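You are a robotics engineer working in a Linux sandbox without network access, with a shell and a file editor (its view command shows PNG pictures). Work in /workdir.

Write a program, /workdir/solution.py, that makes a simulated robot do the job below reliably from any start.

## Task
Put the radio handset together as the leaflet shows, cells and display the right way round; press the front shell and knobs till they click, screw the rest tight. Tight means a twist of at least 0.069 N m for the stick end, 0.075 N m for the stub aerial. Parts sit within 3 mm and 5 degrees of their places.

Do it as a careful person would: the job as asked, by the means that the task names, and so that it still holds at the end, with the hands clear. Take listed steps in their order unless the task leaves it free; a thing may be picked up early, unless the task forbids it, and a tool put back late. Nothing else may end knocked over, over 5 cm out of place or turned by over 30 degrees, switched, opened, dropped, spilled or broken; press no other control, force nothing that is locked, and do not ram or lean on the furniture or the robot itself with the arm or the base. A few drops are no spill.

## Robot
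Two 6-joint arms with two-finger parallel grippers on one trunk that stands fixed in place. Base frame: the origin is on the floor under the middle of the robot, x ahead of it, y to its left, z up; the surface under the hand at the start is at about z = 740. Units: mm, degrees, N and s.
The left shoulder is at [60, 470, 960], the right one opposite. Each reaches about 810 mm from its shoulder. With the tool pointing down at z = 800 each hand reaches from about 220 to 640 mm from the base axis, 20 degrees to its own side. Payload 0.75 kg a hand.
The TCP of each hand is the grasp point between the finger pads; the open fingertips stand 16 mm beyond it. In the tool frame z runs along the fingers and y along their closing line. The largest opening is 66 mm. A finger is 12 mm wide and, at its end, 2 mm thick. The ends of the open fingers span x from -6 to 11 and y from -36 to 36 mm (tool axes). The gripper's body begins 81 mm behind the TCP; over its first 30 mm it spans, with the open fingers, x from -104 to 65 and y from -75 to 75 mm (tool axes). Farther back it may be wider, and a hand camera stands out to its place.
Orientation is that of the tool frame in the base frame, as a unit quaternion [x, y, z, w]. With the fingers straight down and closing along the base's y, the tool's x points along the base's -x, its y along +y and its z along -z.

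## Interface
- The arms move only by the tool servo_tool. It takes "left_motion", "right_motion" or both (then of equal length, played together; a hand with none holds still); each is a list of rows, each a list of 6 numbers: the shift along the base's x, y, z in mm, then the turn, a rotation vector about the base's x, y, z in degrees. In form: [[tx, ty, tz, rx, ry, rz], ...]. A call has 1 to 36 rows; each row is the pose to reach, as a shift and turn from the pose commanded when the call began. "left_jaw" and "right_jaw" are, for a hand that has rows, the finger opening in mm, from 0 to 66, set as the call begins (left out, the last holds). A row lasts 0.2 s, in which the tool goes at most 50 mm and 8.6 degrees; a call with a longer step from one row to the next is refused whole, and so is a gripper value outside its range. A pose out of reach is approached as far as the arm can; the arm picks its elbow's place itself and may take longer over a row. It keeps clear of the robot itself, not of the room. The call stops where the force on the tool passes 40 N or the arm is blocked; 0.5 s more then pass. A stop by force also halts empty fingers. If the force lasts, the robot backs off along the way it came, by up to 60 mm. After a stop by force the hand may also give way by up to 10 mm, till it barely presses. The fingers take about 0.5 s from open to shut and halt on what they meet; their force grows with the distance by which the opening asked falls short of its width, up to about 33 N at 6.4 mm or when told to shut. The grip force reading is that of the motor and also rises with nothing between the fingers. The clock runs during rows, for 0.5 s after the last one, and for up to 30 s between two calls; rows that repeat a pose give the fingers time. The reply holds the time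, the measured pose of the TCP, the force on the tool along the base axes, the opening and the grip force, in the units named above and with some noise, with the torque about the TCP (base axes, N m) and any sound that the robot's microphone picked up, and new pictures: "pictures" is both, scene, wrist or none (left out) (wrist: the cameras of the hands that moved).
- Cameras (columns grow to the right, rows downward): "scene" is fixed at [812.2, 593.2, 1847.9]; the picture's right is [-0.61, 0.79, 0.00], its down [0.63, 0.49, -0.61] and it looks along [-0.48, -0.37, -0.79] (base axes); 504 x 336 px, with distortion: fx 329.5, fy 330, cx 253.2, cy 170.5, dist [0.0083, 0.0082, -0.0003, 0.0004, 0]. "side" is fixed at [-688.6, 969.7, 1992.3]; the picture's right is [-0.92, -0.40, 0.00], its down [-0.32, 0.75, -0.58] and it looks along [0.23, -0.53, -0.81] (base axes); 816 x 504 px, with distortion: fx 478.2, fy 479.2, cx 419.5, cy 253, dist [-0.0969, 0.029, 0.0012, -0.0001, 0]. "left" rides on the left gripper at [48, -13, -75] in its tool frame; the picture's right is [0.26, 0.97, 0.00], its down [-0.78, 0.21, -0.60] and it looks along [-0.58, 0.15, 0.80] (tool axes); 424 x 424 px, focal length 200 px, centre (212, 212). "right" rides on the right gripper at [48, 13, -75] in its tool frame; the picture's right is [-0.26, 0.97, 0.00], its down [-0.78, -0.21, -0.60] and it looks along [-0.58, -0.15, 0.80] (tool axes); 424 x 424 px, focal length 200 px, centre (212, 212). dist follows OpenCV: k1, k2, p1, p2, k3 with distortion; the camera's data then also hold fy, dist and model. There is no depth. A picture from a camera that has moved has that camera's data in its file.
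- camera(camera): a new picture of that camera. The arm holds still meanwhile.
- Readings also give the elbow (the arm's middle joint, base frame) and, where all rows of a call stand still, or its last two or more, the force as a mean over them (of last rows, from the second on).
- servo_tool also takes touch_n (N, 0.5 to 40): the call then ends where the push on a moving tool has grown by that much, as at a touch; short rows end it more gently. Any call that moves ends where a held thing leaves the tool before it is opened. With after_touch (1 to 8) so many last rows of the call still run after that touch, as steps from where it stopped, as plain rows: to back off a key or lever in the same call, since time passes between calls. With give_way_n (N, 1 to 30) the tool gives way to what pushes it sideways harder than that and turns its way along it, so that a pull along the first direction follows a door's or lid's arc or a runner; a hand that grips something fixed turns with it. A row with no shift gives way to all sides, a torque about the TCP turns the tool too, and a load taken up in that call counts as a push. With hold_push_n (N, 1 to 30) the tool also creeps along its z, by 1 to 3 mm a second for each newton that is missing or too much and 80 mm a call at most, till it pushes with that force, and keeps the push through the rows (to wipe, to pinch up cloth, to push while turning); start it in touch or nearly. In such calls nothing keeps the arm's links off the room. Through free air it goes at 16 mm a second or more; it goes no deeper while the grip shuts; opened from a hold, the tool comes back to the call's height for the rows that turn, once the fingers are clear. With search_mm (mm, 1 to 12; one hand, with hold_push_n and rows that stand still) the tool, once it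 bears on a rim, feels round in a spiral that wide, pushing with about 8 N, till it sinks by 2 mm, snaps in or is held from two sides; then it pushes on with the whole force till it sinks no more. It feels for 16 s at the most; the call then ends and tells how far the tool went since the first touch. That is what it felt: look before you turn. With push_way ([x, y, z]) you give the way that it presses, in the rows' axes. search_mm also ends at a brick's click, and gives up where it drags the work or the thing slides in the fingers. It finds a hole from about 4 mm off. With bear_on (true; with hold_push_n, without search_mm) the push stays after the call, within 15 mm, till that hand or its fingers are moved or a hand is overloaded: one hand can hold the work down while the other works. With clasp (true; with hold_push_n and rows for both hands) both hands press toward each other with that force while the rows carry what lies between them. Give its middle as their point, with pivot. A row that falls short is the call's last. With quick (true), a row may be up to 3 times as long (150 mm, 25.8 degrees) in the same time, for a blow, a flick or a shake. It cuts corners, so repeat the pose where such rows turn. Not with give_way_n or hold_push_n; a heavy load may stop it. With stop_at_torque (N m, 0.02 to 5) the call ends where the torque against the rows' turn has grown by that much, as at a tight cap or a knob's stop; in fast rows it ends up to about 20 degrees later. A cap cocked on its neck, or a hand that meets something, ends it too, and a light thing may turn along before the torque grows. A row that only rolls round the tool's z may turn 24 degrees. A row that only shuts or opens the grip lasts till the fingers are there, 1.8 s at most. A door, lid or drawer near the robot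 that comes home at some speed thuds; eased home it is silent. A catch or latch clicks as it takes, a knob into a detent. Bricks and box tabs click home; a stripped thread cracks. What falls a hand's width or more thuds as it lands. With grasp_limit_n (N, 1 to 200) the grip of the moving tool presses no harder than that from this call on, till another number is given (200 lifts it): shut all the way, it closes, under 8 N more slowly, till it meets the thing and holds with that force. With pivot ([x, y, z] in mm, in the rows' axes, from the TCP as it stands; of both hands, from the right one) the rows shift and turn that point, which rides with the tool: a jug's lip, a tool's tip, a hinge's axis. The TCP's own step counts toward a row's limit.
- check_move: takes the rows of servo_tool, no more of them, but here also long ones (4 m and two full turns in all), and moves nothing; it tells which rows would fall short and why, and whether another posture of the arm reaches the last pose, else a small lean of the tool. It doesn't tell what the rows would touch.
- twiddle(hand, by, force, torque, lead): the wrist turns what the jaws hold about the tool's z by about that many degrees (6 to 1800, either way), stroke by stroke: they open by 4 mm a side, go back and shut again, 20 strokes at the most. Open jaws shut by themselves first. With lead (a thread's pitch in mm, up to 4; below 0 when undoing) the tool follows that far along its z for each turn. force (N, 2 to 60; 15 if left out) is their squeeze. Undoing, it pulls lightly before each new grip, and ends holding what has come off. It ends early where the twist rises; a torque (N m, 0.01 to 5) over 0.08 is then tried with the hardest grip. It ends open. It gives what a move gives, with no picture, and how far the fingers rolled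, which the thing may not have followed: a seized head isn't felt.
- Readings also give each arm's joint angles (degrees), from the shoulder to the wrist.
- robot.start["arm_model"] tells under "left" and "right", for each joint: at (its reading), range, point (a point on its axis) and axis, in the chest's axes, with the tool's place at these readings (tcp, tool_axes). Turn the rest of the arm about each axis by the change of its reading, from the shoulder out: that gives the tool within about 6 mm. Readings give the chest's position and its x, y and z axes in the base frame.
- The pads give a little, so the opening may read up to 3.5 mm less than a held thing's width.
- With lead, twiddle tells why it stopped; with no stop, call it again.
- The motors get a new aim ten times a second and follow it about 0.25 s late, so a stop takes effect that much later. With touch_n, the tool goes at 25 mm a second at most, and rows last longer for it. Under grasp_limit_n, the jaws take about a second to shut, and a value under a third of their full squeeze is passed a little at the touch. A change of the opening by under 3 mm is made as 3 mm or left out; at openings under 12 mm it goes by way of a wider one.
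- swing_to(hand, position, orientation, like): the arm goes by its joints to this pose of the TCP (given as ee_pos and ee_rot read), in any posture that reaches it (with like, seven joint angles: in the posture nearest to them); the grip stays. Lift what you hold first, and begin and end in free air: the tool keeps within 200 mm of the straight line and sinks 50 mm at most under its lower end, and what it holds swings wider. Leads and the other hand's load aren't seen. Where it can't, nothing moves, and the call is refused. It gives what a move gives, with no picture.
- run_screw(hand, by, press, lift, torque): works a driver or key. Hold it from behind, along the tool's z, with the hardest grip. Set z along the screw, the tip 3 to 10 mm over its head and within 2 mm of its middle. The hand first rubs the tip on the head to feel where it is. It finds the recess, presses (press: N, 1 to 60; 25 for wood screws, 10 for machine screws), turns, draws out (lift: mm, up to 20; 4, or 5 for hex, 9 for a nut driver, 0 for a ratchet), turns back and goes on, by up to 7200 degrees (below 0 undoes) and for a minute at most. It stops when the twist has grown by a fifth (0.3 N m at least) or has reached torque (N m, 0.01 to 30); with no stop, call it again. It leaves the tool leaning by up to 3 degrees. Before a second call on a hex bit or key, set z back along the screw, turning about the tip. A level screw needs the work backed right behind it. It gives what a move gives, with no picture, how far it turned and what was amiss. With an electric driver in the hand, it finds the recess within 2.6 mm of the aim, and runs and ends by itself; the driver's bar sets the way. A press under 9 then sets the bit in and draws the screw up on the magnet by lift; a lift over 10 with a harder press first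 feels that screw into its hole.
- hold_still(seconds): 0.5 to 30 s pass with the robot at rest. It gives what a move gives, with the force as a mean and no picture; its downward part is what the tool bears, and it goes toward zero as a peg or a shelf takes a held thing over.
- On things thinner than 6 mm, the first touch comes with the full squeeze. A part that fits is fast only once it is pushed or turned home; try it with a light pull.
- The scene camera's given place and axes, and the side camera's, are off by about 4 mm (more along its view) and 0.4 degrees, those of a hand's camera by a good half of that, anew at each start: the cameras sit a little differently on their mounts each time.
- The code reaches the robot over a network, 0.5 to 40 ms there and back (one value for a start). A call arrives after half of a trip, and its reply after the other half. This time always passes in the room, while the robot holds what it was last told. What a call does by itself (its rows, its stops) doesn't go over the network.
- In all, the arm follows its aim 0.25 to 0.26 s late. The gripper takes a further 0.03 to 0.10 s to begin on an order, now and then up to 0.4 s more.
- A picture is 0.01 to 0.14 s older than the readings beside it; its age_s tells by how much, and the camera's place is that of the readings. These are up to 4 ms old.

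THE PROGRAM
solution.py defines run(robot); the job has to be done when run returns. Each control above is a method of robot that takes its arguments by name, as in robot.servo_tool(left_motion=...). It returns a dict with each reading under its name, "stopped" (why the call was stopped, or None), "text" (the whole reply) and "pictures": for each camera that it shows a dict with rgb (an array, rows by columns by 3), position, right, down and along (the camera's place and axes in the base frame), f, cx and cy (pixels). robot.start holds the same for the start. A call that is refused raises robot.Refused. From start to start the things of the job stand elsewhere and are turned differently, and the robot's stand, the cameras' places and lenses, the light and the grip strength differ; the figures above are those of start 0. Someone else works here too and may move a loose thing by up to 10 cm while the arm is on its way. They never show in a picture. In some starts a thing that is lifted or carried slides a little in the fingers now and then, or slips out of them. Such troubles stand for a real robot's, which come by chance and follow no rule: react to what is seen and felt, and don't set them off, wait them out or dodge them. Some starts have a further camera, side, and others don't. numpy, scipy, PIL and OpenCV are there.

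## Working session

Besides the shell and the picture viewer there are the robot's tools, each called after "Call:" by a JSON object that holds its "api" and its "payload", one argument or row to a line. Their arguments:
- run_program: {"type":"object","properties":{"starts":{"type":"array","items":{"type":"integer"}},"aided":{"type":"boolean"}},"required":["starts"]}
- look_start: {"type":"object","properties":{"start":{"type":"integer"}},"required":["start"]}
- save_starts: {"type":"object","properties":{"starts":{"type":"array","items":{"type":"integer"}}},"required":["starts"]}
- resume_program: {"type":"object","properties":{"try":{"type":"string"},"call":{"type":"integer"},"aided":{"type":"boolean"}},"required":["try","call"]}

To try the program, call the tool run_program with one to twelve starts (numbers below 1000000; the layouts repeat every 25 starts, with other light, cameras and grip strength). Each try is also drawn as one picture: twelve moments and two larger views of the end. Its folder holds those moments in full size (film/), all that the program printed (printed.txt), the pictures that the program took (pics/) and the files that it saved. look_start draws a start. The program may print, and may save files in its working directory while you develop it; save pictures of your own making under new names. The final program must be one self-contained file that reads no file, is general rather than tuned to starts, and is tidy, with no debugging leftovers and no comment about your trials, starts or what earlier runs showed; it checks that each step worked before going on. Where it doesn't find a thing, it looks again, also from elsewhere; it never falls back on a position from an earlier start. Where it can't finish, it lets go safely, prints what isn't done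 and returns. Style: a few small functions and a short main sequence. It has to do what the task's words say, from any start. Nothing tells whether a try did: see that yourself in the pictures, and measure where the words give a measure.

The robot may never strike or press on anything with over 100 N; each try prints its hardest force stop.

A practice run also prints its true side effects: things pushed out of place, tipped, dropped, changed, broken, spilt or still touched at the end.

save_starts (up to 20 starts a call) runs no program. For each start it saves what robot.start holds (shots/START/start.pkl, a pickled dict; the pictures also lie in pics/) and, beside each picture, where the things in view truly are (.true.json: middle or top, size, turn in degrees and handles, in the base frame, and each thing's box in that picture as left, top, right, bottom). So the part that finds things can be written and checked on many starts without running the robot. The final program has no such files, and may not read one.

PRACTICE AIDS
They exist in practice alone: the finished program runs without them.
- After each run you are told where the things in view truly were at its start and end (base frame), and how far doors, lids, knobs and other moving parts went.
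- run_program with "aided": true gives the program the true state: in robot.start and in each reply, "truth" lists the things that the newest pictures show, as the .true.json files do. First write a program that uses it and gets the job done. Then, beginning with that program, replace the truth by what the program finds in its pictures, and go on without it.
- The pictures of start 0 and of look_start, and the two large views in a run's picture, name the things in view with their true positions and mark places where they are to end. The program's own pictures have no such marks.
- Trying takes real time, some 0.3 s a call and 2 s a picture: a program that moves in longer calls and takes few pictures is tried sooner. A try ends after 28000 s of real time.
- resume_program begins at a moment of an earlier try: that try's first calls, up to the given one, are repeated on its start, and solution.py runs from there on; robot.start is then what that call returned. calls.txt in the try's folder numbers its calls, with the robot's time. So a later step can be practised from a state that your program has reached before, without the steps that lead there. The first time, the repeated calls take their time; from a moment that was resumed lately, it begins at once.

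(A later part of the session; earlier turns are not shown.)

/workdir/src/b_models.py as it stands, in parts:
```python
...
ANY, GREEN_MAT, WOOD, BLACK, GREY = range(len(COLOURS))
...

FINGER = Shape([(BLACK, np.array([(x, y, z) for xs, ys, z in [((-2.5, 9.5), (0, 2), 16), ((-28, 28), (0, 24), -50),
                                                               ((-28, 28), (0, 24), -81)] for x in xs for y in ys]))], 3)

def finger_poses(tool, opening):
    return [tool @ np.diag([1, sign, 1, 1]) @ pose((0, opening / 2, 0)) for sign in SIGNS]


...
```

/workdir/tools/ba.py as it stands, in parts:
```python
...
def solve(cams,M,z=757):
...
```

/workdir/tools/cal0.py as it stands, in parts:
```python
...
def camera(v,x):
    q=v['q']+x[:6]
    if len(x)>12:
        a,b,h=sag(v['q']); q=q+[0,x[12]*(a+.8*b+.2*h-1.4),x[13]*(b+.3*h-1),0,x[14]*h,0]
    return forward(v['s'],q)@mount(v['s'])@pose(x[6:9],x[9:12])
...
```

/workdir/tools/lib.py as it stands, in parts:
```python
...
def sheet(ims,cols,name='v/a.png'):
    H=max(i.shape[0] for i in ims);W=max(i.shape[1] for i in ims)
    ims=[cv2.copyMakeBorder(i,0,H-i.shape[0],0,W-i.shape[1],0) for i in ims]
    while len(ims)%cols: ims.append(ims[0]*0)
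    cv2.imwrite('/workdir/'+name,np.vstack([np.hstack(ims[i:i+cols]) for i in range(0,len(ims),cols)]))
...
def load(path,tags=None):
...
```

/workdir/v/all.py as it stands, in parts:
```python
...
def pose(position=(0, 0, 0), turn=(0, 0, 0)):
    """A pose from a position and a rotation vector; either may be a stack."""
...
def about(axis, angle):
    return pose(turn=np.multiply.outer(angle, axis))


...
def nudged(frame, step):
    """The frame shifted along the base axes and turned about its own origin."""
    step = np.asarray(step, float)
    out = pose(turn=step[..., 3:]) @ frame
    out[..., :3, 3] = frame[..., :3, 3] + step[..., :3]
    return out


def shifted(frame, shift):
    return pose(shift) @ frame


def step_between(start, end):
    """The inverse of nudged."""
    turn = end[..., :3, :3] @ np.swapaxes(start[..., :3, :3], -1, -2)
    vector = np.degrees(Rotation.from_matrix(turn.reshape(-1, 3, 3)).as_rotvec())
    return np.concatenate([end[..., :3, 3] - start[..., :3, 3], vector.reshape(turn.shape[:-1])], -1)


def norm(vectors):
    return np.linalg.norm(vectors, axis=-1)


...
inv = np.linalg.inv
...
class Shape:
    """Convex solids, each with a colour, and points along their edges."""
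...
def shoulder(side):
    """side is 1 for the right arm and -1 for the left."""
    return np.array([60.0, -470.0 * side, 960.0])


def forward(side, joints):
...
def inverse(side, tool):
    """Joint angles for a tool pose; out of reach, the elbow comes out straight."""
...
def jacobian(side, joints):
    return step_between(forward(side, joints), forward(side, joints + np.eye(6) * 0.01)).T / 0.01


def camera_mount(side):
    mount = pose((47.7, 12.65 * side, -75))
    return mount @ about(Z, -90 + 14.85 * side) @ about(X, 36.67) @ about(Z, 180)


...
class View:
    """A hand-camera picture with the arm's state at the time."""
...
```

View /workdir/v/a.png

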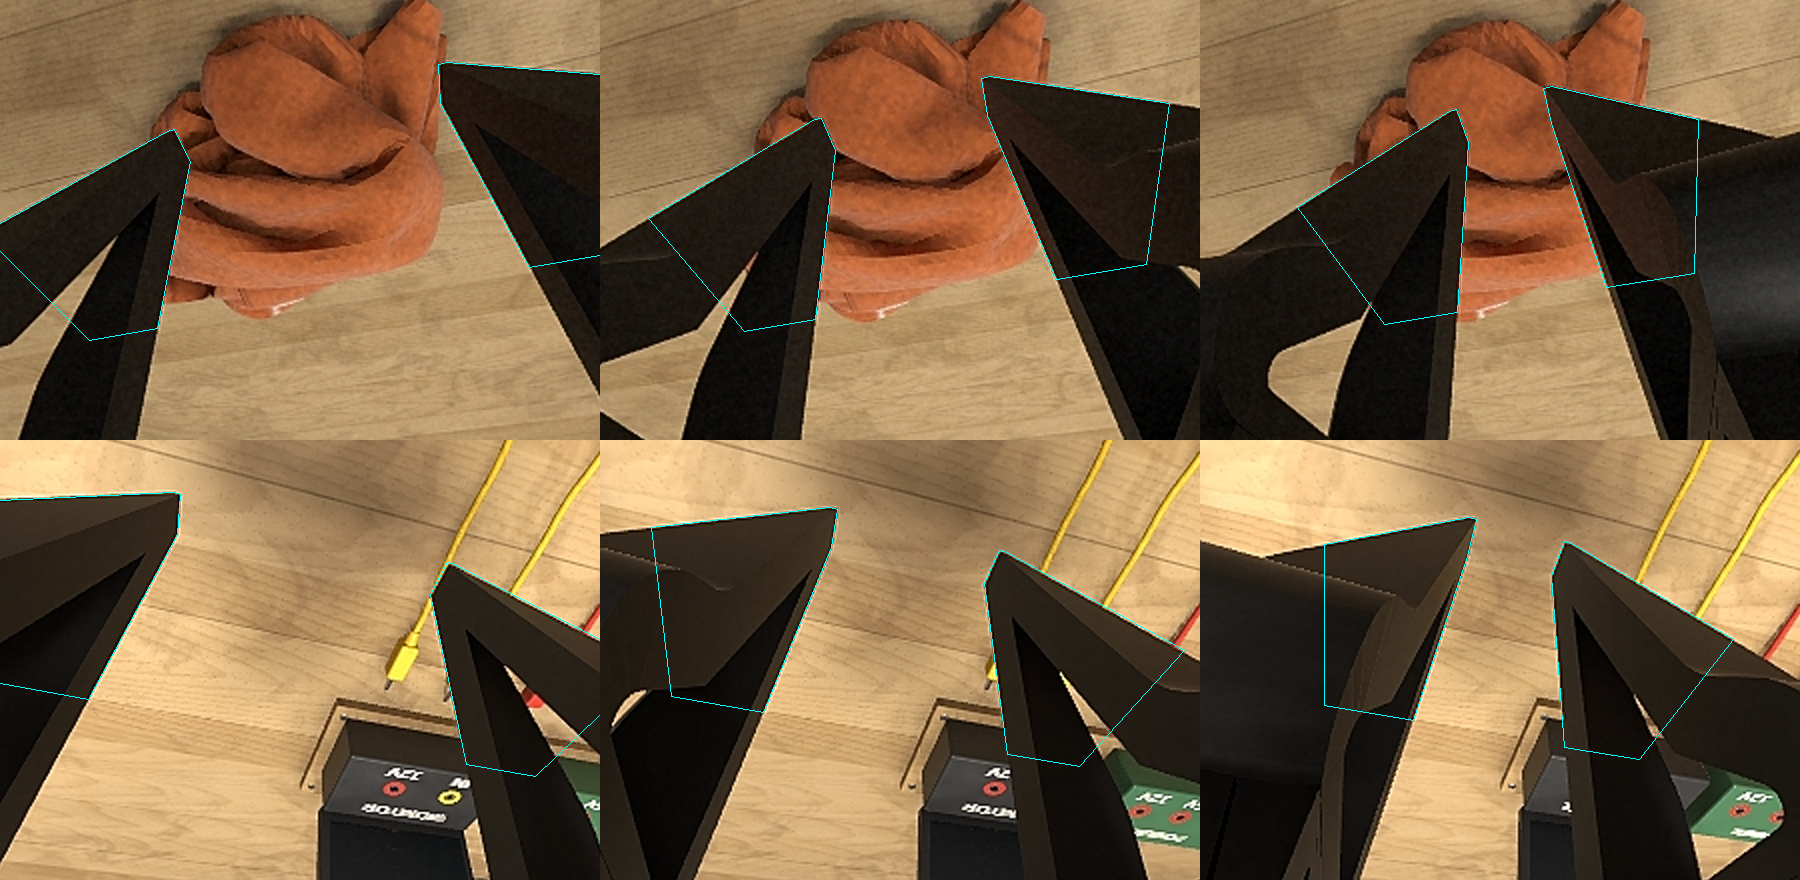

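```bash
cd /workdir
python - <<'EOF'
import re
p='/workdir/src/b_models.py'; s=open(p).read()
a=s.index('FINGER = '); b=s.index('def finger_poses')
s=s[:a]+'''def loft(colour, *levels):
    """A solid through rectangles, each given by its x range, y range and height."""
    return colour, np.array([(x, y, z) for xs, ys, z in levels for x in xs for y in ys])


FINGER = Shape([loft(BLACK, ((-1.6, 8.3), (0, 1.8), 15.8), ((-16, 16.4), (3.9, 19.8), -25)),
                loft(BLACK, ((-16, 16.4), (3.9, 19.8), -25), ((-26, 23), (6, 27), -50)),
                loft(BLACK, ((8, 22), (3, 24), -38), ((8, 29), (2, 24), -48), ((-26, 29), (1, 24), -81))], 3)


'''+s[b:]
open(p,'w').write(s)
EOF
cat > src/e_arm.py <<'EOF'
# ---------------------------------------------------------------- arms

ROWS_PER_CALL = 36
STILL = np.array([0.012, 0.012, 0.02, 0.04, 0.04, 0.1])


class Arm:
    """One arm. Its joints trail their aims by a lag that depends on the way they last moved."""

    def __init__(self, robot, name):
        self.robot, self.name, self.side = robot, name, 1 if name == 'right' else -1
        self.errors, self.white_balance = np.zeros(18), np.ones(3, np.float32)
        self.lag_rising = np.array([-0.2, 0.15, -0.1, -0.15, -0.45, -0.2])
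        self.lag_falling = np.array([0.2, 2.5, 0.85, 0.15, 0.25, 0.2])
        self.read(robot.start)
        self.aim = self.joints

    def read(self, reply):
        """Takes over a reply's readings; the tool's position refines the rounded joint angles."""
        joints = np.delete(reply[self.name + '_joint angles'], 2).astype(float)
        slopes = jacobian(self.side, joints)[:3]
        miss = reply[self.name + '_ee_pos'] - forward(self.side, joints)[:3, 3]
        self.joints = joints + slopes.T @ np.linalg.solve(slopes @ slopes.T + 20 * np.eye(3), miss)
        self.opening = reply[self.name + '_gripper_width']
        self.reply = reply

    def base(self, errors):
        return pose(shoulder(self.side) + errors[..., 12:15], errors[..., 15:]) @ pose(-shoulder(self.side))

    def true_pose(self, joints, errors=None):
        errors = self.errors if errors is None else errors
        return self.base(errors) @ forward(self.side, joints + errors[..., :6])

    def mount(self, errors=None):
        return nudged(camera_mount(self.side), (self.errors if errors is None else errors)[..., 6:12])

    @property
    def tool(self):
        return self.true_pose(self.joints)

    def joints_for(self, tool):
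        return inverse(self.side, inv(self.base(self.errors)) @ tool) - self.errors[:6]

    def send(self, aims, opening=None, **options):
        """Plays joint aims as rows, with more rows between those that lie too far apart."""
        aims = np.vstack([self.aim, aims])
        poses = forward(self.side, aims)
        steps = step_between(poses[:-1], poses[1:])
        counts = np.maximum(norm(steps[:, :3]) / 40, norm(steps[:, 3:]) / 7).astype(int) + 1
        aims = np.vstack([np.linspace(a, b, n + 1)[1:] for a, b, n in zip(aims, aims[1:], counts)])
        if opening is not None:
            options[self.name + '_jaw'] = float(opening)
        for chunk in np.array_split(aims, (len(aims) - 1) // ROWS_PER_CALL + 1):
            rows = step_between(forward(self.side, self.aim), forward(self.side, chunk))
            self.read(self.robot.servo_tool(**{self.name + '_motion': rows.tolist()}, **options))
            self.aim = self.joints if self.reply['stopped'] else chunk[-1]
            if self.reply['stopped']:
                break

    def follow(self, path, learn=True, **options):
        """Leads the joints along a path, taking up their play first and at each reversal."""
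        path = np.vstack([self.joints, path])
        ways = np.clip(np.diff(path, axis=0) * (len(path) - 1) / STILL, -1, 1).round()
        lags = np.where(ways > 0, self.lag_rising, self.lag_falling)
        lags = np.where(ways == 0, (self.lag_rising + self.lag_falling) / 2, lags)
        self.send(np.vstack([path[0] - lags[0], path[1:] - lags, path[-1] - lags[-1]]), **options)
        if learn and not self.reply['stopped']:
            miss = self.joints - path[-1]
            self.lag_rising += miss * (ways[-1] > 0)
            self.lag_falling += miss * (ways[-1] < 0)

    def move(self, target, pace=15, **options):
        """Goes straight to the target, by pace mm a row."""
        start = self.tool
        step = step_between(start, target)
        count = int(max(norm(step[:3]), 5 * norm(step[3:])) / pace) + 1
        self.follow(self.joints_for(nudged(start, np.linspace(0 * step, step, count + 1)[1:])), **options)

    def settle(self, target, tolerance=0.25):
        for _ in range(5):
            if norm(step_between(self.tool, target)) < tolerance:
                break
            self.move(target)

    def swing(self, target):
        """Goes through free air by the joints; this also sets the aim anew."""
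        self.aim = self.joints_for(target) - (self.lag_rising + self.lag_falling) / 2
        aim = forward(self.side, self.aim)
        self.read(self.robot.swing_to(hand=self.name, position=aim[:3, 3].tolist(), like=np.insert(self.aim, 2, 0).tolist(),
                                      orientation=Rotation.from_matrix(aim[:3, :3]).as_quat().tolist()))

    def grip(self, opening, **options):
        self.send([self.aim] * 4, opening, **options)

    def look(self):
        return View(self, self.robot.camera(camera=self.name)['pictures'][self.name]['rgb'])


EOF
cat > tools/rig.py <<'EOF'
from lib import *
import lib
DOWN=about(Y,180)
def toolpose(p,az=0,tilt=0,roll=0): return pose(p)@about(Z,az)@about(Y,180-tilt)@about(Z,roll)
def azim(a,p): d=np.array(p)-shoulder(a.side); return np.degrees(np.arctan2(d[1],d[0]))
def tip(T,depth=0): return T@pose((-3.3,0,-15.8+depth))
class Rec:
    """records all calls"""
    def __init__(s,r): s.r=r; s.start=r.start; s.log=[]; s.Refused=r.Refused
    def __getattr__(s,n):
        def f(**k):
            x=getattr(s.r,n)(**k); s.log.append((n,k,x)); return x
        return f
def rig(robot):
    st=int(os.getcwd().split('start')[-1].split('_')[0]); run=[d for d in sorted(glob.glob(f'/workdir/runs/*_start{st}')) if os.path.exists(d+'/cal.pkl')][-1]
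    mat,E=pickle.load(open(run+'/cal.pkl','rb')); R=Rec(robot); arms=[Arm(R,h) for h in('right','left')]
    for a,(e,w) in zip(arms,E): a.errors,a.white_balance=e,w
    T=load(run.split('/')[-1])[2]
    return R,arms,mat,T
def st(a,t='',target=None):
    r=a.reply; h=a.name
    print(t,(a.tool@pose((3.3,0,15.8)))[:3,3].round(1) if target is None else step_between(target,a.tool).round(2),'F',r[h+'_contact_force'],'w',a.opening,r[h+'_gripper_force'],r['stopped'] or '',r.get('sound') or '')
VIEWS=[]
def snap(a,tag=''):
    v=a.look(); v.tag=tag; VIEWS.append(v); return v
def save(R):
    pickle.dump([(v.arm.name,v.joints,v.opening,v.rgb,v.tag,v.arm.errors,v.arm.white_balance) for v in VIEWS],open('views.pkl','wb'))
    pickle.dump([(n,k,{q:y for q,y in x.items() if q!='pictures'}) for n,k,x in R.log],open('calls.pkl','wb'))
def views(run):
    out=[]; arms={}
    for h,j,o,rgb,tag,e,w in pickle.load(open(glob.glob(f'/workdir/runs/{run}*')[0]+'/views.pkl','rb')):
        a=arms.setdefault(h,Arm.__new__(Arm)); a.name=h; a.side=1 if h=='right' else -1; a.errors=e; a.white_balance=w; a.joints=j; a.opening=o
        v=View(a,rgb); v.tag=tag; out.append(v)
    return out
def find(T,name,k=0): return [t for t in T if name in t['name']][k]
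EOF
cat > solution.py <<'EOF'
import sys; sys.path.insert(0,'/workdir/tools')
from rig import *
def run(robot):
    R,(a,b),mat,T=rig(robot); m=mat[:3,3]
    b.swing(toolpose((300,470,1000)))
    def down(a,G,tag):
        a.swing(shifted(G,(0,0,90)))
        for z in (40,20,8):
            g=shifted(G,(0,0,z)); a.move(g); print('  ',z,step_between(g,a.tool).round(2),a.lag_rising.round(2),a.lag_falling.round(2))
        n=len(R.log); a.settle(g); st(a,f'settled {len(R.log)-n}',g)
        a.move(G,pace=4,learn=False); st(a,tag,G)
    # back shell by the near wall
    a.grip(10)
    G=tip(toolpose(m+(-68.5,-22,5.5),90))
    down(a,G,'wall'); snap(a); a.grip(0); st(a,'shut')
    for z in (5,12,25,40):
        g=shifted(G,(0,0,z)); a.move(g,pace=4); st(a,f'lift {z}',g)
    snap(a)
    b.swing(toolpose((380,200,900),-50,40,180)); snap(b)
    g=shifted(G,(-30,0,40)); a.move(g,pace=4); st(a,'moved',g)
    save(R)
EOF
```

```text
(no output)
```

Call:
{"api": "run_program", "payload": {
  "starts": [23]
}}

```text
start 23: the program ran to its end; ended at 30 s after 22 calls; force stops 0; side effects: hs back is still touched; picture: runs/013_start23/film.png
truly, at the start (base frame, mm): handset cell middle [387.0, 339.0, 749.0], turned -5.0 degrees; handset cell middle [303.0, 200.0, 761.0], turned 178.0 degrees; radio module middle [455.0, -301.0, 763.0], turned -89.0 degrees; display unit middle [495.0, -175.0, 767.0], turned 90.0 degrees; toggle switch middle [341.0, -381.0, 764.0], turned 28.0 degrees; toggle switch middle [389.0, -260.0, 778.0], turned -177.0 degrees; toggle switch middle [438.0, -140.0, 778.0], turned -126.0 degrees; toggle switch middle [525.0, -400.0, 764.0], turned -80.0 degrees; potentiometer middle [400.0, -377.0, 760.0], turned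 105.0 degrees; stick gimbal middle [579.0, -304.0, 779.0], turned -74.0 degrees; potentiometer middle [404.0, -142.0, 774.0], turned 94.0 degrees; stick gimbal middle [634.0, -144.0, 772.0], turned 84.0 degrees; trim knob middle [360.0, -259.0, 761.0], turned -90.0 degrees; stick end middle [400.0, 200.0, 761.0], turned 36.0 degrees; trim knob middle [360.0, -306.0, 761.0], turned -90.0 degrees; stick end middle [512.0, -274.0, 761.0], turned -53.0 degrees
truly, at the end (base frame, mm): handset cell middle [387.0, 339.0, 749.0], turned -5.0 degrees; handset cell middle [302.0, 200.0, 761.0], turned 178.0 degrees; radio module middle [455.0, -301.0, 763.0], turned -89.0 degrees; display unit middle [495.0, -175.0, 767.0], turned 90.0 degrees; toggle switch middle [341.0, -381.0, 764.0], turned 28.0 degrees; toggle switch middle [389.0, -260.0, 778.0], turned -177.0 degrees; toggle switch middle [438.0, -140.0, 778.0], turned -125.0 degrees; toggle switch middle [525.0, -400.0, 764.0], turned -80.0 degrees; potentiometer middle [400.0, -377.0, 760.0], turned 105.0 degrees; stick gimbal middle [579.0, -304.0, 779.0], turned -74.0 degrees; potentiometer middle [404.0, -142.0, 774.0], turned 94.0 degrees; stick gimbal middle [634.0, -144.0, 772.0], turned 84.0 degrees; stick end middle [401.0, 201.0, 761.0], turned 35.0 degrees; handset front shell middle [522.0, 268.0, 773.0], turned 102.0 degrees; stub aerial middle [495.0, -310.0, 794.0], turned -90.0 degrees; handset back shell middle [443.0, -19.0, 808.0], turned -90.0 degrees
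   40 [-1.32  0.86 -2.1  -0.1   0.07  0.27] [-0.03  0.4  -0.15 -0.16 -0.45 -0.2 ] [0.2  2.5  0.85 0.15 0.17 0.1 ]
   20 [ 0.52 -0.79  0.15 -0.22  0.03 -0.11] [-0.03  0.46 -0.3  -0.16 -0.45 -0.1 ] [0.14 2.5  0.85 0.15 0.45 0.1 ]
   8 [ 0.37 -0.61 -1.22 -0.09  0.05 -0.16] [-0.09  0.6  -0.32 -0.18 -0.45 -0.1 ] [0.14 2.5  0.85 0.15 0.43 0.2 ]
settled 5 [-0.5  -0.27  0.16 -0.04  0.21  0.2 ] F [3.9, 5.1, -2.4] w 9.2 0.1  
wall [-0.87 -1.16  0.44 -0.31  0.21  0.32] F [-2.4, -3.2, 1.6] w 9.2 0.0  
shut [391.5 -42.7 759.8] F [-1.3, -1.3, 4.4] w 2.2 32.8  
lift 5 [ 0.53 -0.19 -0.05 -0.5   0.12  0.21] F [-0.9, -1.8, -3.0] w 2.2 33.4  
lift 12 [ 0.88 -0.49 -1.49 -0.19  0.01 -0.22] F [4.4, 6.3, -3.8] w 2.2 33.3  
lift 25 [ 0.25  0.9  -0.46  0.4   0.02 -0.37] F [1.3, 3.0, -3.1] w 2.2 33.4  
lift 40 [-1.4  -1.4  -1.48 -0.2   0.34 -0.18] F [-0.2, -0.3, -4.4] w 2.2 33.1  
moved [ 0.3  -0.04  0.47 -0.14  0.06  0.3 ] F [2.8, 5.0, -3.5] w 2.2 33.1
```

View /workdir/runs/013_start23/film.png

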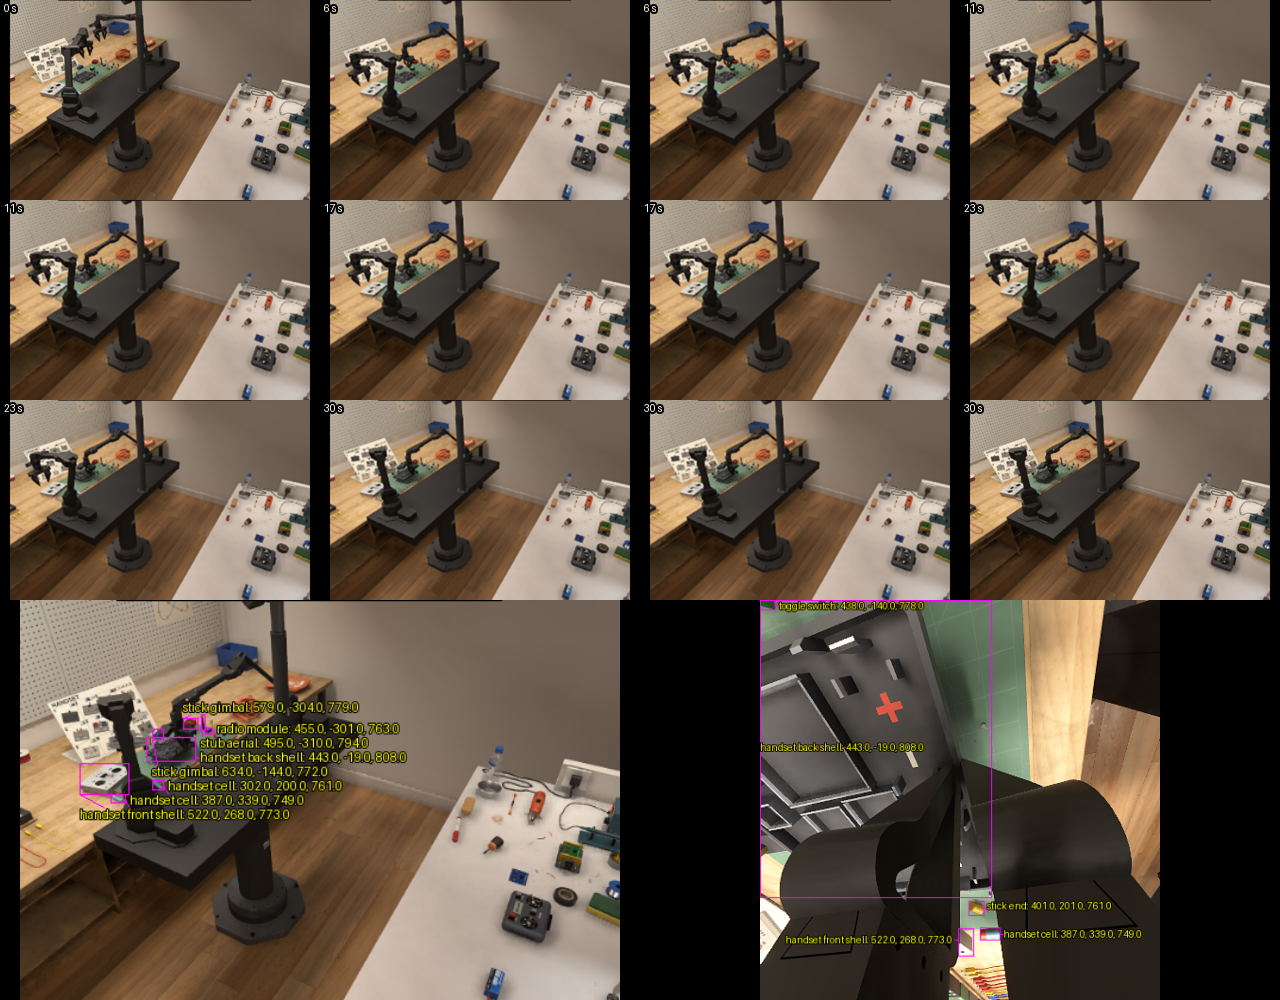

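```bash
cd /workdir && cat > solution.py <<'EOF'
import sys; sys.path.insert(0,'/workdir/tools')
from rig import *
def run(robot):
    R,(a,b),mat,T=rig(robot); m=mat[:3,3]; D=[]
    def go(aim,rows=1,still=1):
        b.send(np.vstack([np.linspace(b.aim,aim,rows+1)[1:]]+[aim]*still)); D.append((tag,b.aim.copy(),b.joints.copy(),np.array(b.reply['left_ee_pos']),np.array(b.reply['left_contact_force'])))
    for p in [(450,400,850),(330,480,830),(430,50,850)]:
        b.swing(toolpose(p,0,0,0)); q=b.aim.copy()
        amp=np.array([.5,2.2,1,.5,.8,.5]); tag=('ramp',p)
        for s in list(np.arange(0,1.01,.1))+[1,1]+list(np.arange(.9,-1.01,-.1))+[-1,-1]+list(np.arange(-.9,1.01,.1)): go(q+amp*s)
        tag=('big',p)
        for rows,still in((1,0),(1,3),(5,1),(15,1)):
            for s in(-1,1): go(q+s*np.array([3,3,-3,3,3,3]),rows,still); go(b.aim,1,4)
    pickle.dump(D,open('D.pkl','wb'))
EOF
```

```text
(no output)
```

Call:
{"api": "run_program", "payload": {
  "starts": [100]
}}

```text
start 100: the program ran to its end; ended at 242 s after 216 calls; force stops 0; side effects: none; picture: runs/014_start100/film.png
truly, at the start (base frame, mm): handset cell middle [412.0, 392.0, 763.0], turned -80.0 degrees; handset cell middle [348.0, 268.0, 759.0], turned -20.0 degrees; radio module middle [419.0, -297.0, 749.0], turned 97.0 degrees; display unit middle [376.0, -15.0, 767.0], turned -57.0 degrees; toggle switch middle [335.0, 56.0, 764.0], turned 92.0 degrees; toggle switch middle [337.0, 131.0, 747.0], turned -147.0 degrees; toggle switch middle [347.0, -144.0, 764.0], turned 133.0 degrees; toggle switch middle [522.0, -153.0, 778.0], turned 70.0 degrees; potentiometer middle [386.0, 170.0, 774.0], turned 128.0 degrees; stick gimbal middle [654.0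, -93.0, 779.0], turned 172.0 degrees; potentiometer middle [543.0, -83.0, 774.0], turned -121.0 degrees; stick gimbal middle [676.0, 103.0, 775.0], turned 45.0 degrees; trim knob middle [425.0, -95.0, 761.0], turned -7.0 degrees; stick end middle [369.0, -176.0, 761.0], turned -165.0 degrees; trim knob middle [411.0, -255.0, 747.0], turned -178.0 degrees; stick end middle [340.0, 179.0, 747.0], turned 165.0 degrees
truly, at the end (base frame, mm): handset cell middle [412.0, 392.0, 763.0], turned -80.0 degrees; handset cell middle [348.0, 268.0, 759.0], turned -20.0 degrees; radio module middle [419.0, -297.0, 749.0], turned 97.0 degrees; display unit middle [376.0, -15.0, 767.0], turned -57.0 degrees; toggle switch middle [335.0, 56.0, 764.0], turned 92.0 degrees; toggle switch middle [337.0, 131.0, 747.0], turned -147.0 degrees; toggle switch middle [347.0, -144.0, 764.0], turned 133.0 degrees; toggle switch middle [522.0, -153.0, 778.0], turned 70.0 degrees; potentiometer middle [386.0, 170.0, 774.0], turned 128.0 degrees; stick gimbal middle [654.0, -93.0, 779.0], turned 172.0 degrees; potentiometer middle [543.0, -83.0, 774.0], turned -121.0 degrees; stick gimbal middle [676.0, 103.0, 775.0], turned 45.0 degrees; trim knob middle [425.0, -95.0, 761.0], turned -7.0 degrees; stick end middle [369.0, -176.0, 761.0], turned -165.0 degrees; trim knob middle [411.0, -255.0, 747.0], turned -178.0 degrees; stick end middle [340.0, 179.0, 747.0], turned 165.0 degrees
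```

```bash
cd /workdir/tools && cat > plot.py <<'EOF'
import numpy as np,cv2
COL=[(255,0,0),(0,140,0),(0,0,255),(0,140,200),(200,0,200),(140,140,0),(0,0,0)]
def plot(series,title='',W=420,H=260,line=True):
    im=np.full((H,W,3),255,np.uint8); xs=np.concatenate([s[0] for s in series]); ys=np.concatenate([s[1] for s in series])
    x0,x1,y0,y1=xs.min(),xs.max()+1e-9,ys.min(),ys.max()+1e-9
    f=lambda x,y:(int(45+(x-x0)/(x1-x0)*(W-55)),int(H-20-(y-y0)/(y1-y0)*(H-40)))
    for t in np.linspace(0,1,5):
        y=y0+t*(y1-y0); cv2.line(im,f(x0,y),f(x1,y),(220,220,220)); cv2.putText(im,'%.3g'%y,(0,f(x0,y)[1]+4),0,.38,(0,0,0)); x=x0+t*(x1-x0); cv2.putText(im,'%.3g'%x,(f(x,y0)[0]-15,H-4),0,.38,(0,0,0))
    for s,c in zip(series,COL*9):
        P=[f(x,y) for x,y in zip(*s)]
        for p in P: cv2.circle(im,p,2,c,-1)
        if line: cv2.polylines(im,[np.array(P)],False,c,1,cv2.LINE_AA)
    cv2.putText(im,title,(50,12),0,.45,(0,0,0)); return im
EOF
cat > t5.py <<'EOF'
from lib import *
from plot import plot
D=pickle.load(open('../runs/014_start100/D.pkl','rb'))
tags=list(dict.fromkeys(d[0] for d in D)); ims=[]
for kind in('ramp','big'):
  for j in range(6):
    S=[]
    for t in tags:
        if t[0]==kind:
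            e=np.array([d[2][j]-d[1][j] for d in D if d[0]==t]); S.append((np.arange(len(e)),e))
    ims.append(plot(S,f'{kind} joint {j}',W=500))
sheet(ims,3)
EOF
python t5.py
```

```text
(no output)
```

View /workdir/v/a.png

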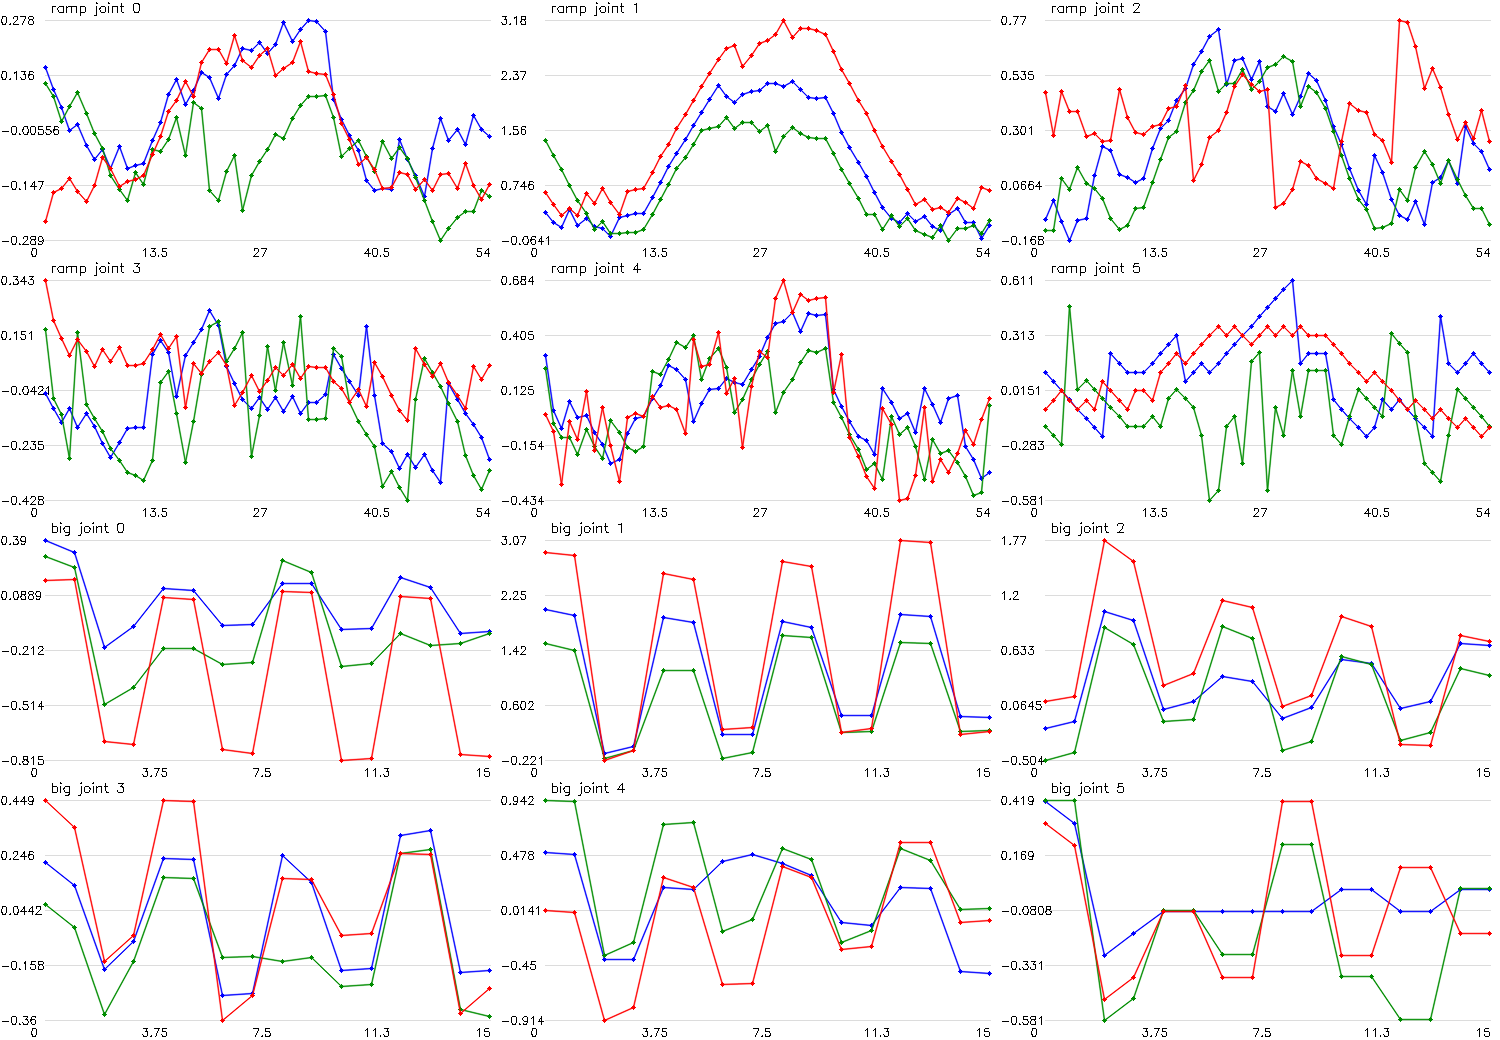

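```bash
cd /workdir/tools && cat > t5.py <<'EOF'
from lib import *
D=pickle.load(open('../runs/014_start100/D.pkl','rb'))
tags=list(dict.fromkeys(d[0] for d in D))
for t in tags[:3:2]:
    d=[x for x in D if x[0]==t]
    for i in list(range(22,35))+list(range(44,55)):
        dq=d[i][2]-d[i-1][2]; da=d[i][1]-d[i-1][1]; J=jacobian(-1,d[i][2])
        print(i,dq-da,J@(dq-da))
    print()
EOF
python t5.py; head -c 1500 ../runs/014_start100/calls.txt
```

```text
22 [ 0.06 -0.16 -0.24 -0.15  0.05  0.05] [ 1.67 -0.29  2.1   0.06 -0.36 -0.1 ]
23 [ 0.03 -0.08  0.1  -0.06 -0.02  0.05] [-0.44  0.07  0.15  0.05 -0.01 -0.01]
24 [ 0.04  0.11  0.01 -0.05 -0.01  0.05] [-0.28 -0.1  -0.8   0.06  0.1  -0.02]
25 [-0.    0.06 -0.09 -0.03  0.07  0.05] [ 0.24  0.08 -0.03  0.03  0.04  0.03]
26 [0.02 0.01 0.08 0.04 0.07 0.05] [-0.79 -0.14 -0.39 -0.01  0.16  0.05]
27 [-0.03  0.1  -0.19 -0.04  0.09  0.05] [ 0.78  0.18  0.14  0.03 -0.    0.05]
28 [ 0.02  0.01 -0.02  0.04  0.07  0.05] [-0.17 -0.24  0.01 -0.03  0.07  0.05]
29 [ 0.06 -0.04  0.07 -0.05  0.01  0.05] [-0.5  -0.19 -0.04  0.04  0.04 -0.04]
30 [-0.05  0.07 -0.09  0.05  0.04  0.05] [ 0.32  0.16 -0.1  -0.04  0.03  0.13]
31 [ 0.03 -0.12  0.07 -0.06 -0.1  -0.45] [ 0.05 -0.06  0.52  0.06 -0.17 -0.51]
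32 [ 0.02 -0.12  0.1   0.04  0.09  0.05] [-0.79 -0.17  0.35 -0.03  0.08  0.04]
33 [-0.   -0.02 -0.03 -0.   -0.01  0.  ] [ 0.24 -0.    0.26 -0.01 -0.06  0.  ]
34 [-0.02  0.01 -0.09  0.03  0.    0.  ] [ 0.55  0.01  0.33 -0.04 -0.07  0.04]
44 [-0.05  0.13 -0.02  0.05  0.03 -0.05] [-0.18  0.26 -0.85 -0.02  0.15  0.03]
45 [-0.04 -0.11  0.08 -0.05 -0.1  -0.05] [ 0.09  0.42  0.44  0.02 -0.14 -0.03]
46 [-0.05  0.08 -0.1   0.05  0.22 -0.05] [-0.21  0.26 -0.12 -0.01  0.2   0.02]
47 [ 0.13 -0.15  0.18 -0.06 -0.08 -0.05] [-0.72 -0.59  0.28  0.04 -0.07 -0.21]
48 [ 0.08 -0.05  0.03 -0.04 -0.09  0.65] [ 0.16 -0.45  0.26  0.   -0.1   0.55]
49 [-0.06  0.23  0.07  0.35  0.12 -0.25] [-1.37 -0.36 -1.81 -0.21  0.45  0.01]
50 [ 0.03  0.09 -0.1  -0.06  0.01 -0.05] [ 0.4  -0.1  -0.23  0.05 -0.   -0.11]
51 [-0.04 -0.2   0.24 -0.05 -0.26  0.05] [-0.24  0.46  0.34  0.01 -0.22  0.07]
52 [ 0.07 -0.   -0.07 -0.04 -0.07  0.05] [ 0.64 -0.5   0.33  0.01 -0.15 -0.05]
53 [-0.04 -0.23 -0.03 -0.04 -0.1  -0.05] [ 1.08  0.2   1.7  -0.02 -0.36 -0.04]
54 [-0.02  0.18 -0.08 -0.08  0.03 -0.05] [ 0.1   0.33 -0.92  0.08  0.12 -0.08]

22 [ 0.07  0.12  0.03 -0.14 -0.1   0.35] [-0.21 -0.04 -0.7   0.08  0.07  0.17]
23 [ 0.04 -0.16  0.    0.05 -0.23  0.05] [ 1.14 -0.19  0.75  0.   -0.38  0.05]
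24 [-0.14  0.09  0.06  0.05  0.07 -0.25] [-0.87  0.48 -0.61 -0.04  0.2  -0.07]
25 [ 0.09 -0.   -0.08 -0.43  0.1   0.55] [0.21 0.52 0.26 0.26 0.05 0.13]
26 [ 0.04 -0.13  0.03  0.14  0.08  0.05] [-0.2  -0.51  0.5  -0.1  -0.02  0.12]
27 [ 0.03  0.1   0.06  0.24  0.07 -0.75] [-0.84 -0.74 -0.69 -0.14  0.2  -0.6 ]
28 [ 0.04 -0.39  0.01 -0.15 -0.31  0.45] [ 1.79  0.3   1.91  0.13 -0.67  0.3 ]
29 [-0.01  0.22  0.04  0.17  0.1  -0.15] [-1.04 -0.39 -1.21 -0.13  0.34 -0.02]
30 [ 0.05  0.13 -0.02 -0.15  0.06  0.35] [-0.35  0.04 -0.58  0.06  0.19  0.19]
31 [ 0.03 -0.09 -0.19  0.24  0.09 -0.25] [ 1.32 -0.62  1.17 -0.13 -0.21 -0.11]
32 [ 0.02 -0.05  0.08 -0.36  0.06  0.25] [-0.76  0.62 -0.11  0.22  0.11 -0.04]
33 [ 0.   -0.02 -0.03  0.   -0.01  0.  ] [ 0.27  0.01  0.22  0.   -0.06 -0.  ]
34 [ 0.    0.01 -0.07  0.    0.02  0.  ] [ 0.39  0.01  0.2   0.   -0.04 -0.  ]
44 [-0.03  0.12 -0.05 -0.04  0.04 -0.05] [-0.06  0.23 -0.42  0.02  0.11 -0.05]
45 [-0.05 -0.17  0.14  0.35 -0.09 -0.35] [-0.29 -0.54  0.34 -0.2  -0.15 -0.04]
46 [-0.06 -0.06  0.07  0.14 -0.17 -0.25] [ 0.24  0.01  0.06 -0.07 -0.17 -0.08]
47 [-0.05 -0.05 -0.05 -0.05  0.2  -0.05] [-0.21  0.33  0.41  0.02  0.1  -0.04]
48 [-0.05  0.18 -0.08 -0.05 -0.07 -0.05] [ 0.45  0.36 -0.54  0.03  0.03 -0.04]
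49 [ 0.03 -0.21  0.1  -0.06  0.02  0.25] [-0.32 -0.04  0.63  0.04 -0.09  0.17]
50 [ 0.03  0.17 -0.08 -0.06 -0.06  0.25] [ 0.41  0.04 -0.52  0.04  0.04  0.18]
51 [ 0.02  0.   -0.07 -0.12 -0.07 -0.05] [ 0.75  0.23  0.23  0.09 -0.14 -0.16]
52 [-0.    0.04 -0.06 -0.07 -0.1  -0.05] [ 0.65  0.22  0.01  0.06 -0.11 -0.1 ]
53 [ 0.06 -0.11 -0.   -0.05  0.02 -0.05] [ 0.2  -0.14  0.5   0.03 -0.09 -0.14]
54 [-0.02  0.18 -0.07  0.07  0.44 -0.05] [-1.46 -0.22 -0.6  -0.09  0.55  0.  ]

1 1.4 s swing_to
2 2.4 s servo_tool
3 3.3 s servo_tool
4 4.2 s servo_tool
5 5.1 s servo_tool
6 6.0 s servo_tool
7 7.0 s servo_tool
8 7.9 s servo_tool
9 8.8 s servo_tool
10 9.7 s servo_tool
11 10.7 s servo_tool
12 11.6 s servo_tool
13 12.5 s servo_tool
14 13.4 s servo_tool
15 14.4 s servo_tool
16 15.3 s servo_tool
17 16.2 s servo_tool
18 17.1 s servo_tool
19 18.1 s servo_tool
20 19.0 s servo_tool
21 19.9 s servo_tool
22 20.8 s servo_tool
23 21.8 s servo_tool
24 22.7 s servo_tool
25 23.6 s servo_tool
26 24.5 s servo_tool
27 25.4 s servo_tool
28 26.4 s servo_tool
29 27.3 s servo_tool
30 28.2 s servo_tool
31 29.1 s servo_tool
32 30.1 s servo_tool
33 31.1 s servo_tool
34 32.0 s servo_tool
35 32.9 s servo_tool
36 33.8 s servo_tool
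37 34.8 s servo_tool
38 35.7 s servo_tool
39 36.6 s servo_tool
40 37.5 s servo_tool
41 38.5 s servo_tool
42 39.4 s servo_tool
43 40.3 s servo_tool
44 41.2 s servo_tool
45 42.1 s servo_tool
46 43.1 s servo_tool
47 44.0 s servo_tool
48 44.9 s servo_tool
49 45.8 s servo_tool
50 46.8 s servo_tool
51 47.7 s servo_tool
52 48.6 s servo_tool
53 49.5 s servo_tool
54 50.4 s servo_tool
55 51.4 s servo_tool
56 52.3 s servo_tool
57 53.2 s servo_tool
58 54.7 s servo_tool
59 55.6 s servo_tool
60 57.2 s servo_tool
61 58.7 s servo_tool
62 60.2 s servo_tool
63 61.8 s servo_tool
64 63.3 s servo_tool
65 65.0 s servo_tool
66 66.5 s servo_tool
67 68.2 s servo_tool
68 69.8 s servo_tool
69 73.5 s servo_tool
70 75.0 s servo_tool
71 78.7 s servo_tool
72 80.3 s servo_tool
73 81.6 s
```

```bash
cd /workdir && cat > solution.py <<'EOF'
import sys; sys.path.insert(0,'/workdir/tools')
from rig import *
def run(robot):
    R,(a,b),mat,T=rig(robot); m=mat[:3,3]; D=[]
    def go(aim,rows=1,still=1,**k):
        b.send(np.vstack([np.linspace(b.aim,aim,rows+1)[1:]]+[aim]*still),**k); D.append((tag,b.aim.copy(),b.joints.copy(),np.array(b.reply['left_ee_pos']),np.array(b.reply['left_contact_force'])))
    p=(400,440,850)
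    b.swing(toolpose(p,0,0,0)); q=b.aim.copy()
    tag='micro'
    for s in range(12): go(q+1e-3*s)
    tag='micro2'
    for s in range(16): go(q+1e-2*s)
    tag='roll only'
    for s in range(16): go(q+np.eye(6)[5]*.15*s)
    amp=np.array([1,1,1,1,1,1.])
    for tag,rows,k in(('r1',1,{}),('r1 again',1,{}),('r5',5,{}),('touch',1,dict(touch_n=40))):
        b.send([q-amp*3,q])
        for s in range(16): go(q+amp*.2*s,rows,**k)
    tag='swing'; b.send([q-amp*3,q]); b.lag_rising*=0; b.lag_falling*=0
    for s in range(16):
        b.swing(b.true_pose(q+amp*.2*s)); D.append((tag,b.aim.copy(),b.joints.copy(),0,0))
    pickle.dump(D,open('D.pkl','wb'))
EOF
cat > tools/t5.py <<'EOF'
from lib import *
from plot import plot
D=pickle.load(open(sorted(glob.glob('../runs/*/D.pkl'))[-1],'rb'))
tags=list(dict.fromkeys(d[0] for d in D)); ims=[]
for t in tags:
    e=np.array([d[2]-d[1] for d in D if d[0]==t]); ims.append(plot([(np.arange(len(e)),e[:,j]) for j in range(6)],t,W=420,H=300))
sheet(ims,4)
EOF
```

```text
(no output)
```

Call:
{"api": "run_program", "payload": {
  "starts": [100]
}}

```text
start 100: the program ran to its end; ended at 133 s after 130 calls; force stops 0; side effects: none; picture: runs/015_start100/film.png
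truly, at the start (base frame, mm): handset cell middle [412.0, 392.0, 763.0], turned -80.0 degrees; handset cell middle [348.0, 268.0, 759.0], turned -20.0 degrees; radio module middle [419.0, -297.0, 749.0], turned 97.0 degrees; display unit middle [376.0, -15.0, 767.0], turned -57.0 degrees; toggle switch middle [335.0, 56.0, 764.0], turned 92.0 degrees; toggle switch middle [337.0, 131.0, 747.0], turned -147.0 degrees; toggle switch middle [347.0, -144.0, 764.0], turned 133.0 degrees; toggle switch middle [522.0, -153.0, 778.0], turned 70.0 degrees; potentiometer middle [386.0, 170.0, 774.0], turned 128.0 degrees; stick gimbal middle [654.0, -93.0, 779.0], turned 172.0 degrees; potentiometer middle [543.0, -83.0, 774.0], turned -121.0 degrees; stick gimbal middle [676.0, 103.0, 775.0], turned 45.0 degrees; trim knob middle [425.0, -95.0, 761.0], turned -7.0 degrees; stick end middle [369.0, -176.0, 761.0], turned -165.0 degrees; trim knob middle [411.0, -255.0, 747.0], turned -178.0 degrees; stick end middle [340.0, 179.0, 747.0], turned 165.0 degrees
truly, at the end (base frame, mm): handset cell middle [412.0, 392.0, 763.0], turned -80.0 degrees; handset cell middle [348.0, 268.0, 759.0], turned -20.0 degrees; radio module middle [419.0, -297.0, 749.0], turned 97.0 degrees; display unit middle [376.0, -15.0, 767.0], turned -57.0 degrees; toggle switch middle [335.0, 56.0, 764.0], turned 92.0 degrees; toggle switch middle [337.0, 131.0, 747.0], turned -147.0 degrees; toggle switch middle [347.0, -144.0, 764.0], turned 133.0 degrees; toggle switch middle [522.0, -153.0, 778.0], turned 70.0 degrees; potentiometer middle [386.0, 170.0, 774.0], turned 128.0 degrees; stick gimbal middle [654.0, -93.0, 779.0], turned 172.0 degrees; potentiometer middle [543.0, -83.0,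 774.0], turned -121.0 degrees; stick gimbal middle [676.0, 103.0, 775.0], turned 45.0 degrees; trim knob middle [425.0, -95.0, 761.0], turned -7.0 degrees; stick end middle [369.0, -176.0, 761.0], turned -165.0 degrees; trim knob middle [411.0, -255.0, 747.0], turned -178.0 degrees; stick end middle [340.0, 179.0, 747.0], turned 165.0 degrees
```

```bash
cd /workdir/tools && python t5.py
```

```text
(no output)
```

View /workdir/v/a.png

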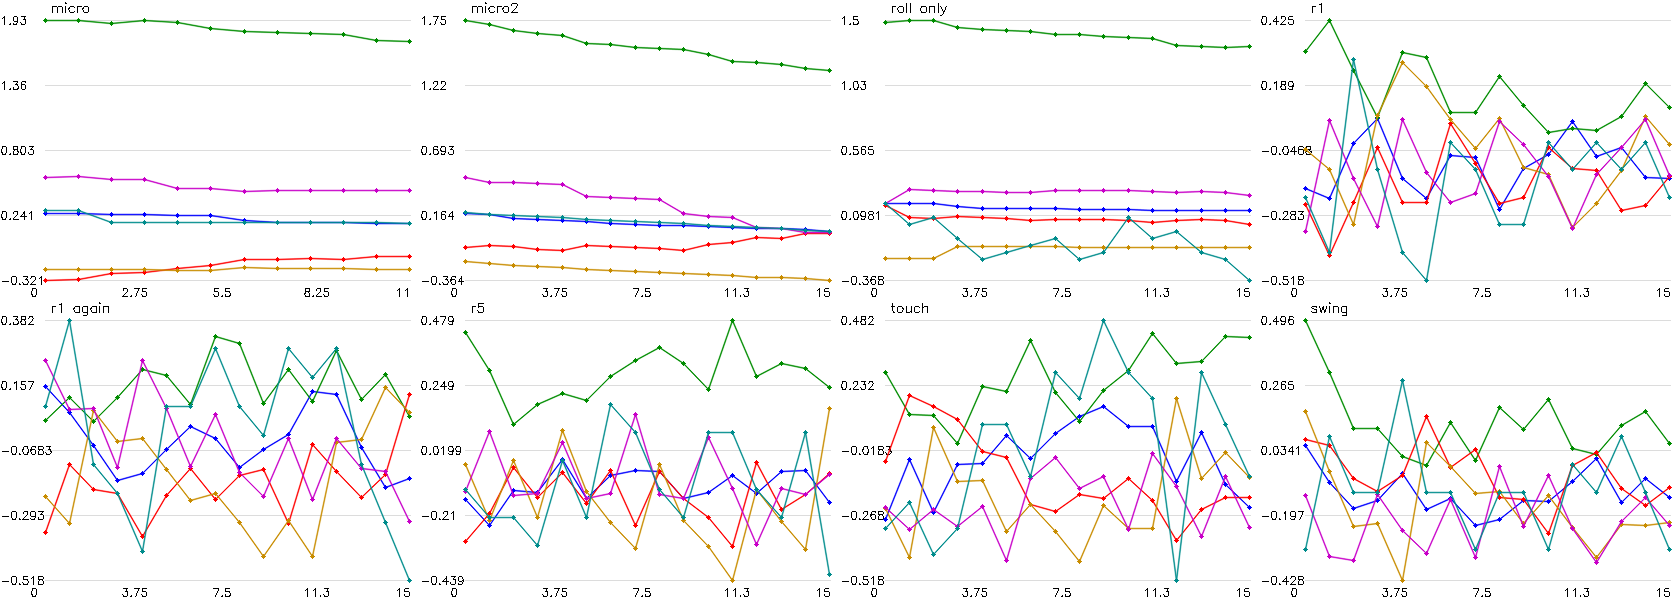

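```bash
cd /workdir && cat > solution.py <<'EOF'
import sys; sys.path.insert(0,'/workdir/tools')
from rig import *
def run(robot):
    R,(a,b),mat,T=rig(robot); m=mat[:3,3]; D=[]
    def go(aim,rows=1,still=0,**k):
        b.send(np.vstack([np.linspace(b.aim,aim,rows+1)[1:]]+[aim]*still),**k); D.append((tag,b.aim.copy(),b.joints.copy(),np.array(b.reply['left_ee_pos']),np.array(b.reply['left_contact_force'])))
    p=(480,380,850)
    b.swing(toolpose(p,0,0,0)); q=b.aim.copy()
    for j in (0,2,3,4):
      for s in (.015,.04,.1):
        tag=f'j{j} {s}'; e=np.eye(6)[j]; b.send([q-e*2,q,q])
        for k in range(28): go(q+e*s*k)
    pickle.dump(D,open('D.pkl','wb'))
EOF
sed -i 's/sheet(ims,4)/sheet(ims,3)/; s/W=420,H=300/W=500,H=240/; s/e\[:,j\])/e[:,j]-e[0,j]*(str(j)!=t[1]))/' tools/t5.py
```

```text
(no output)
```

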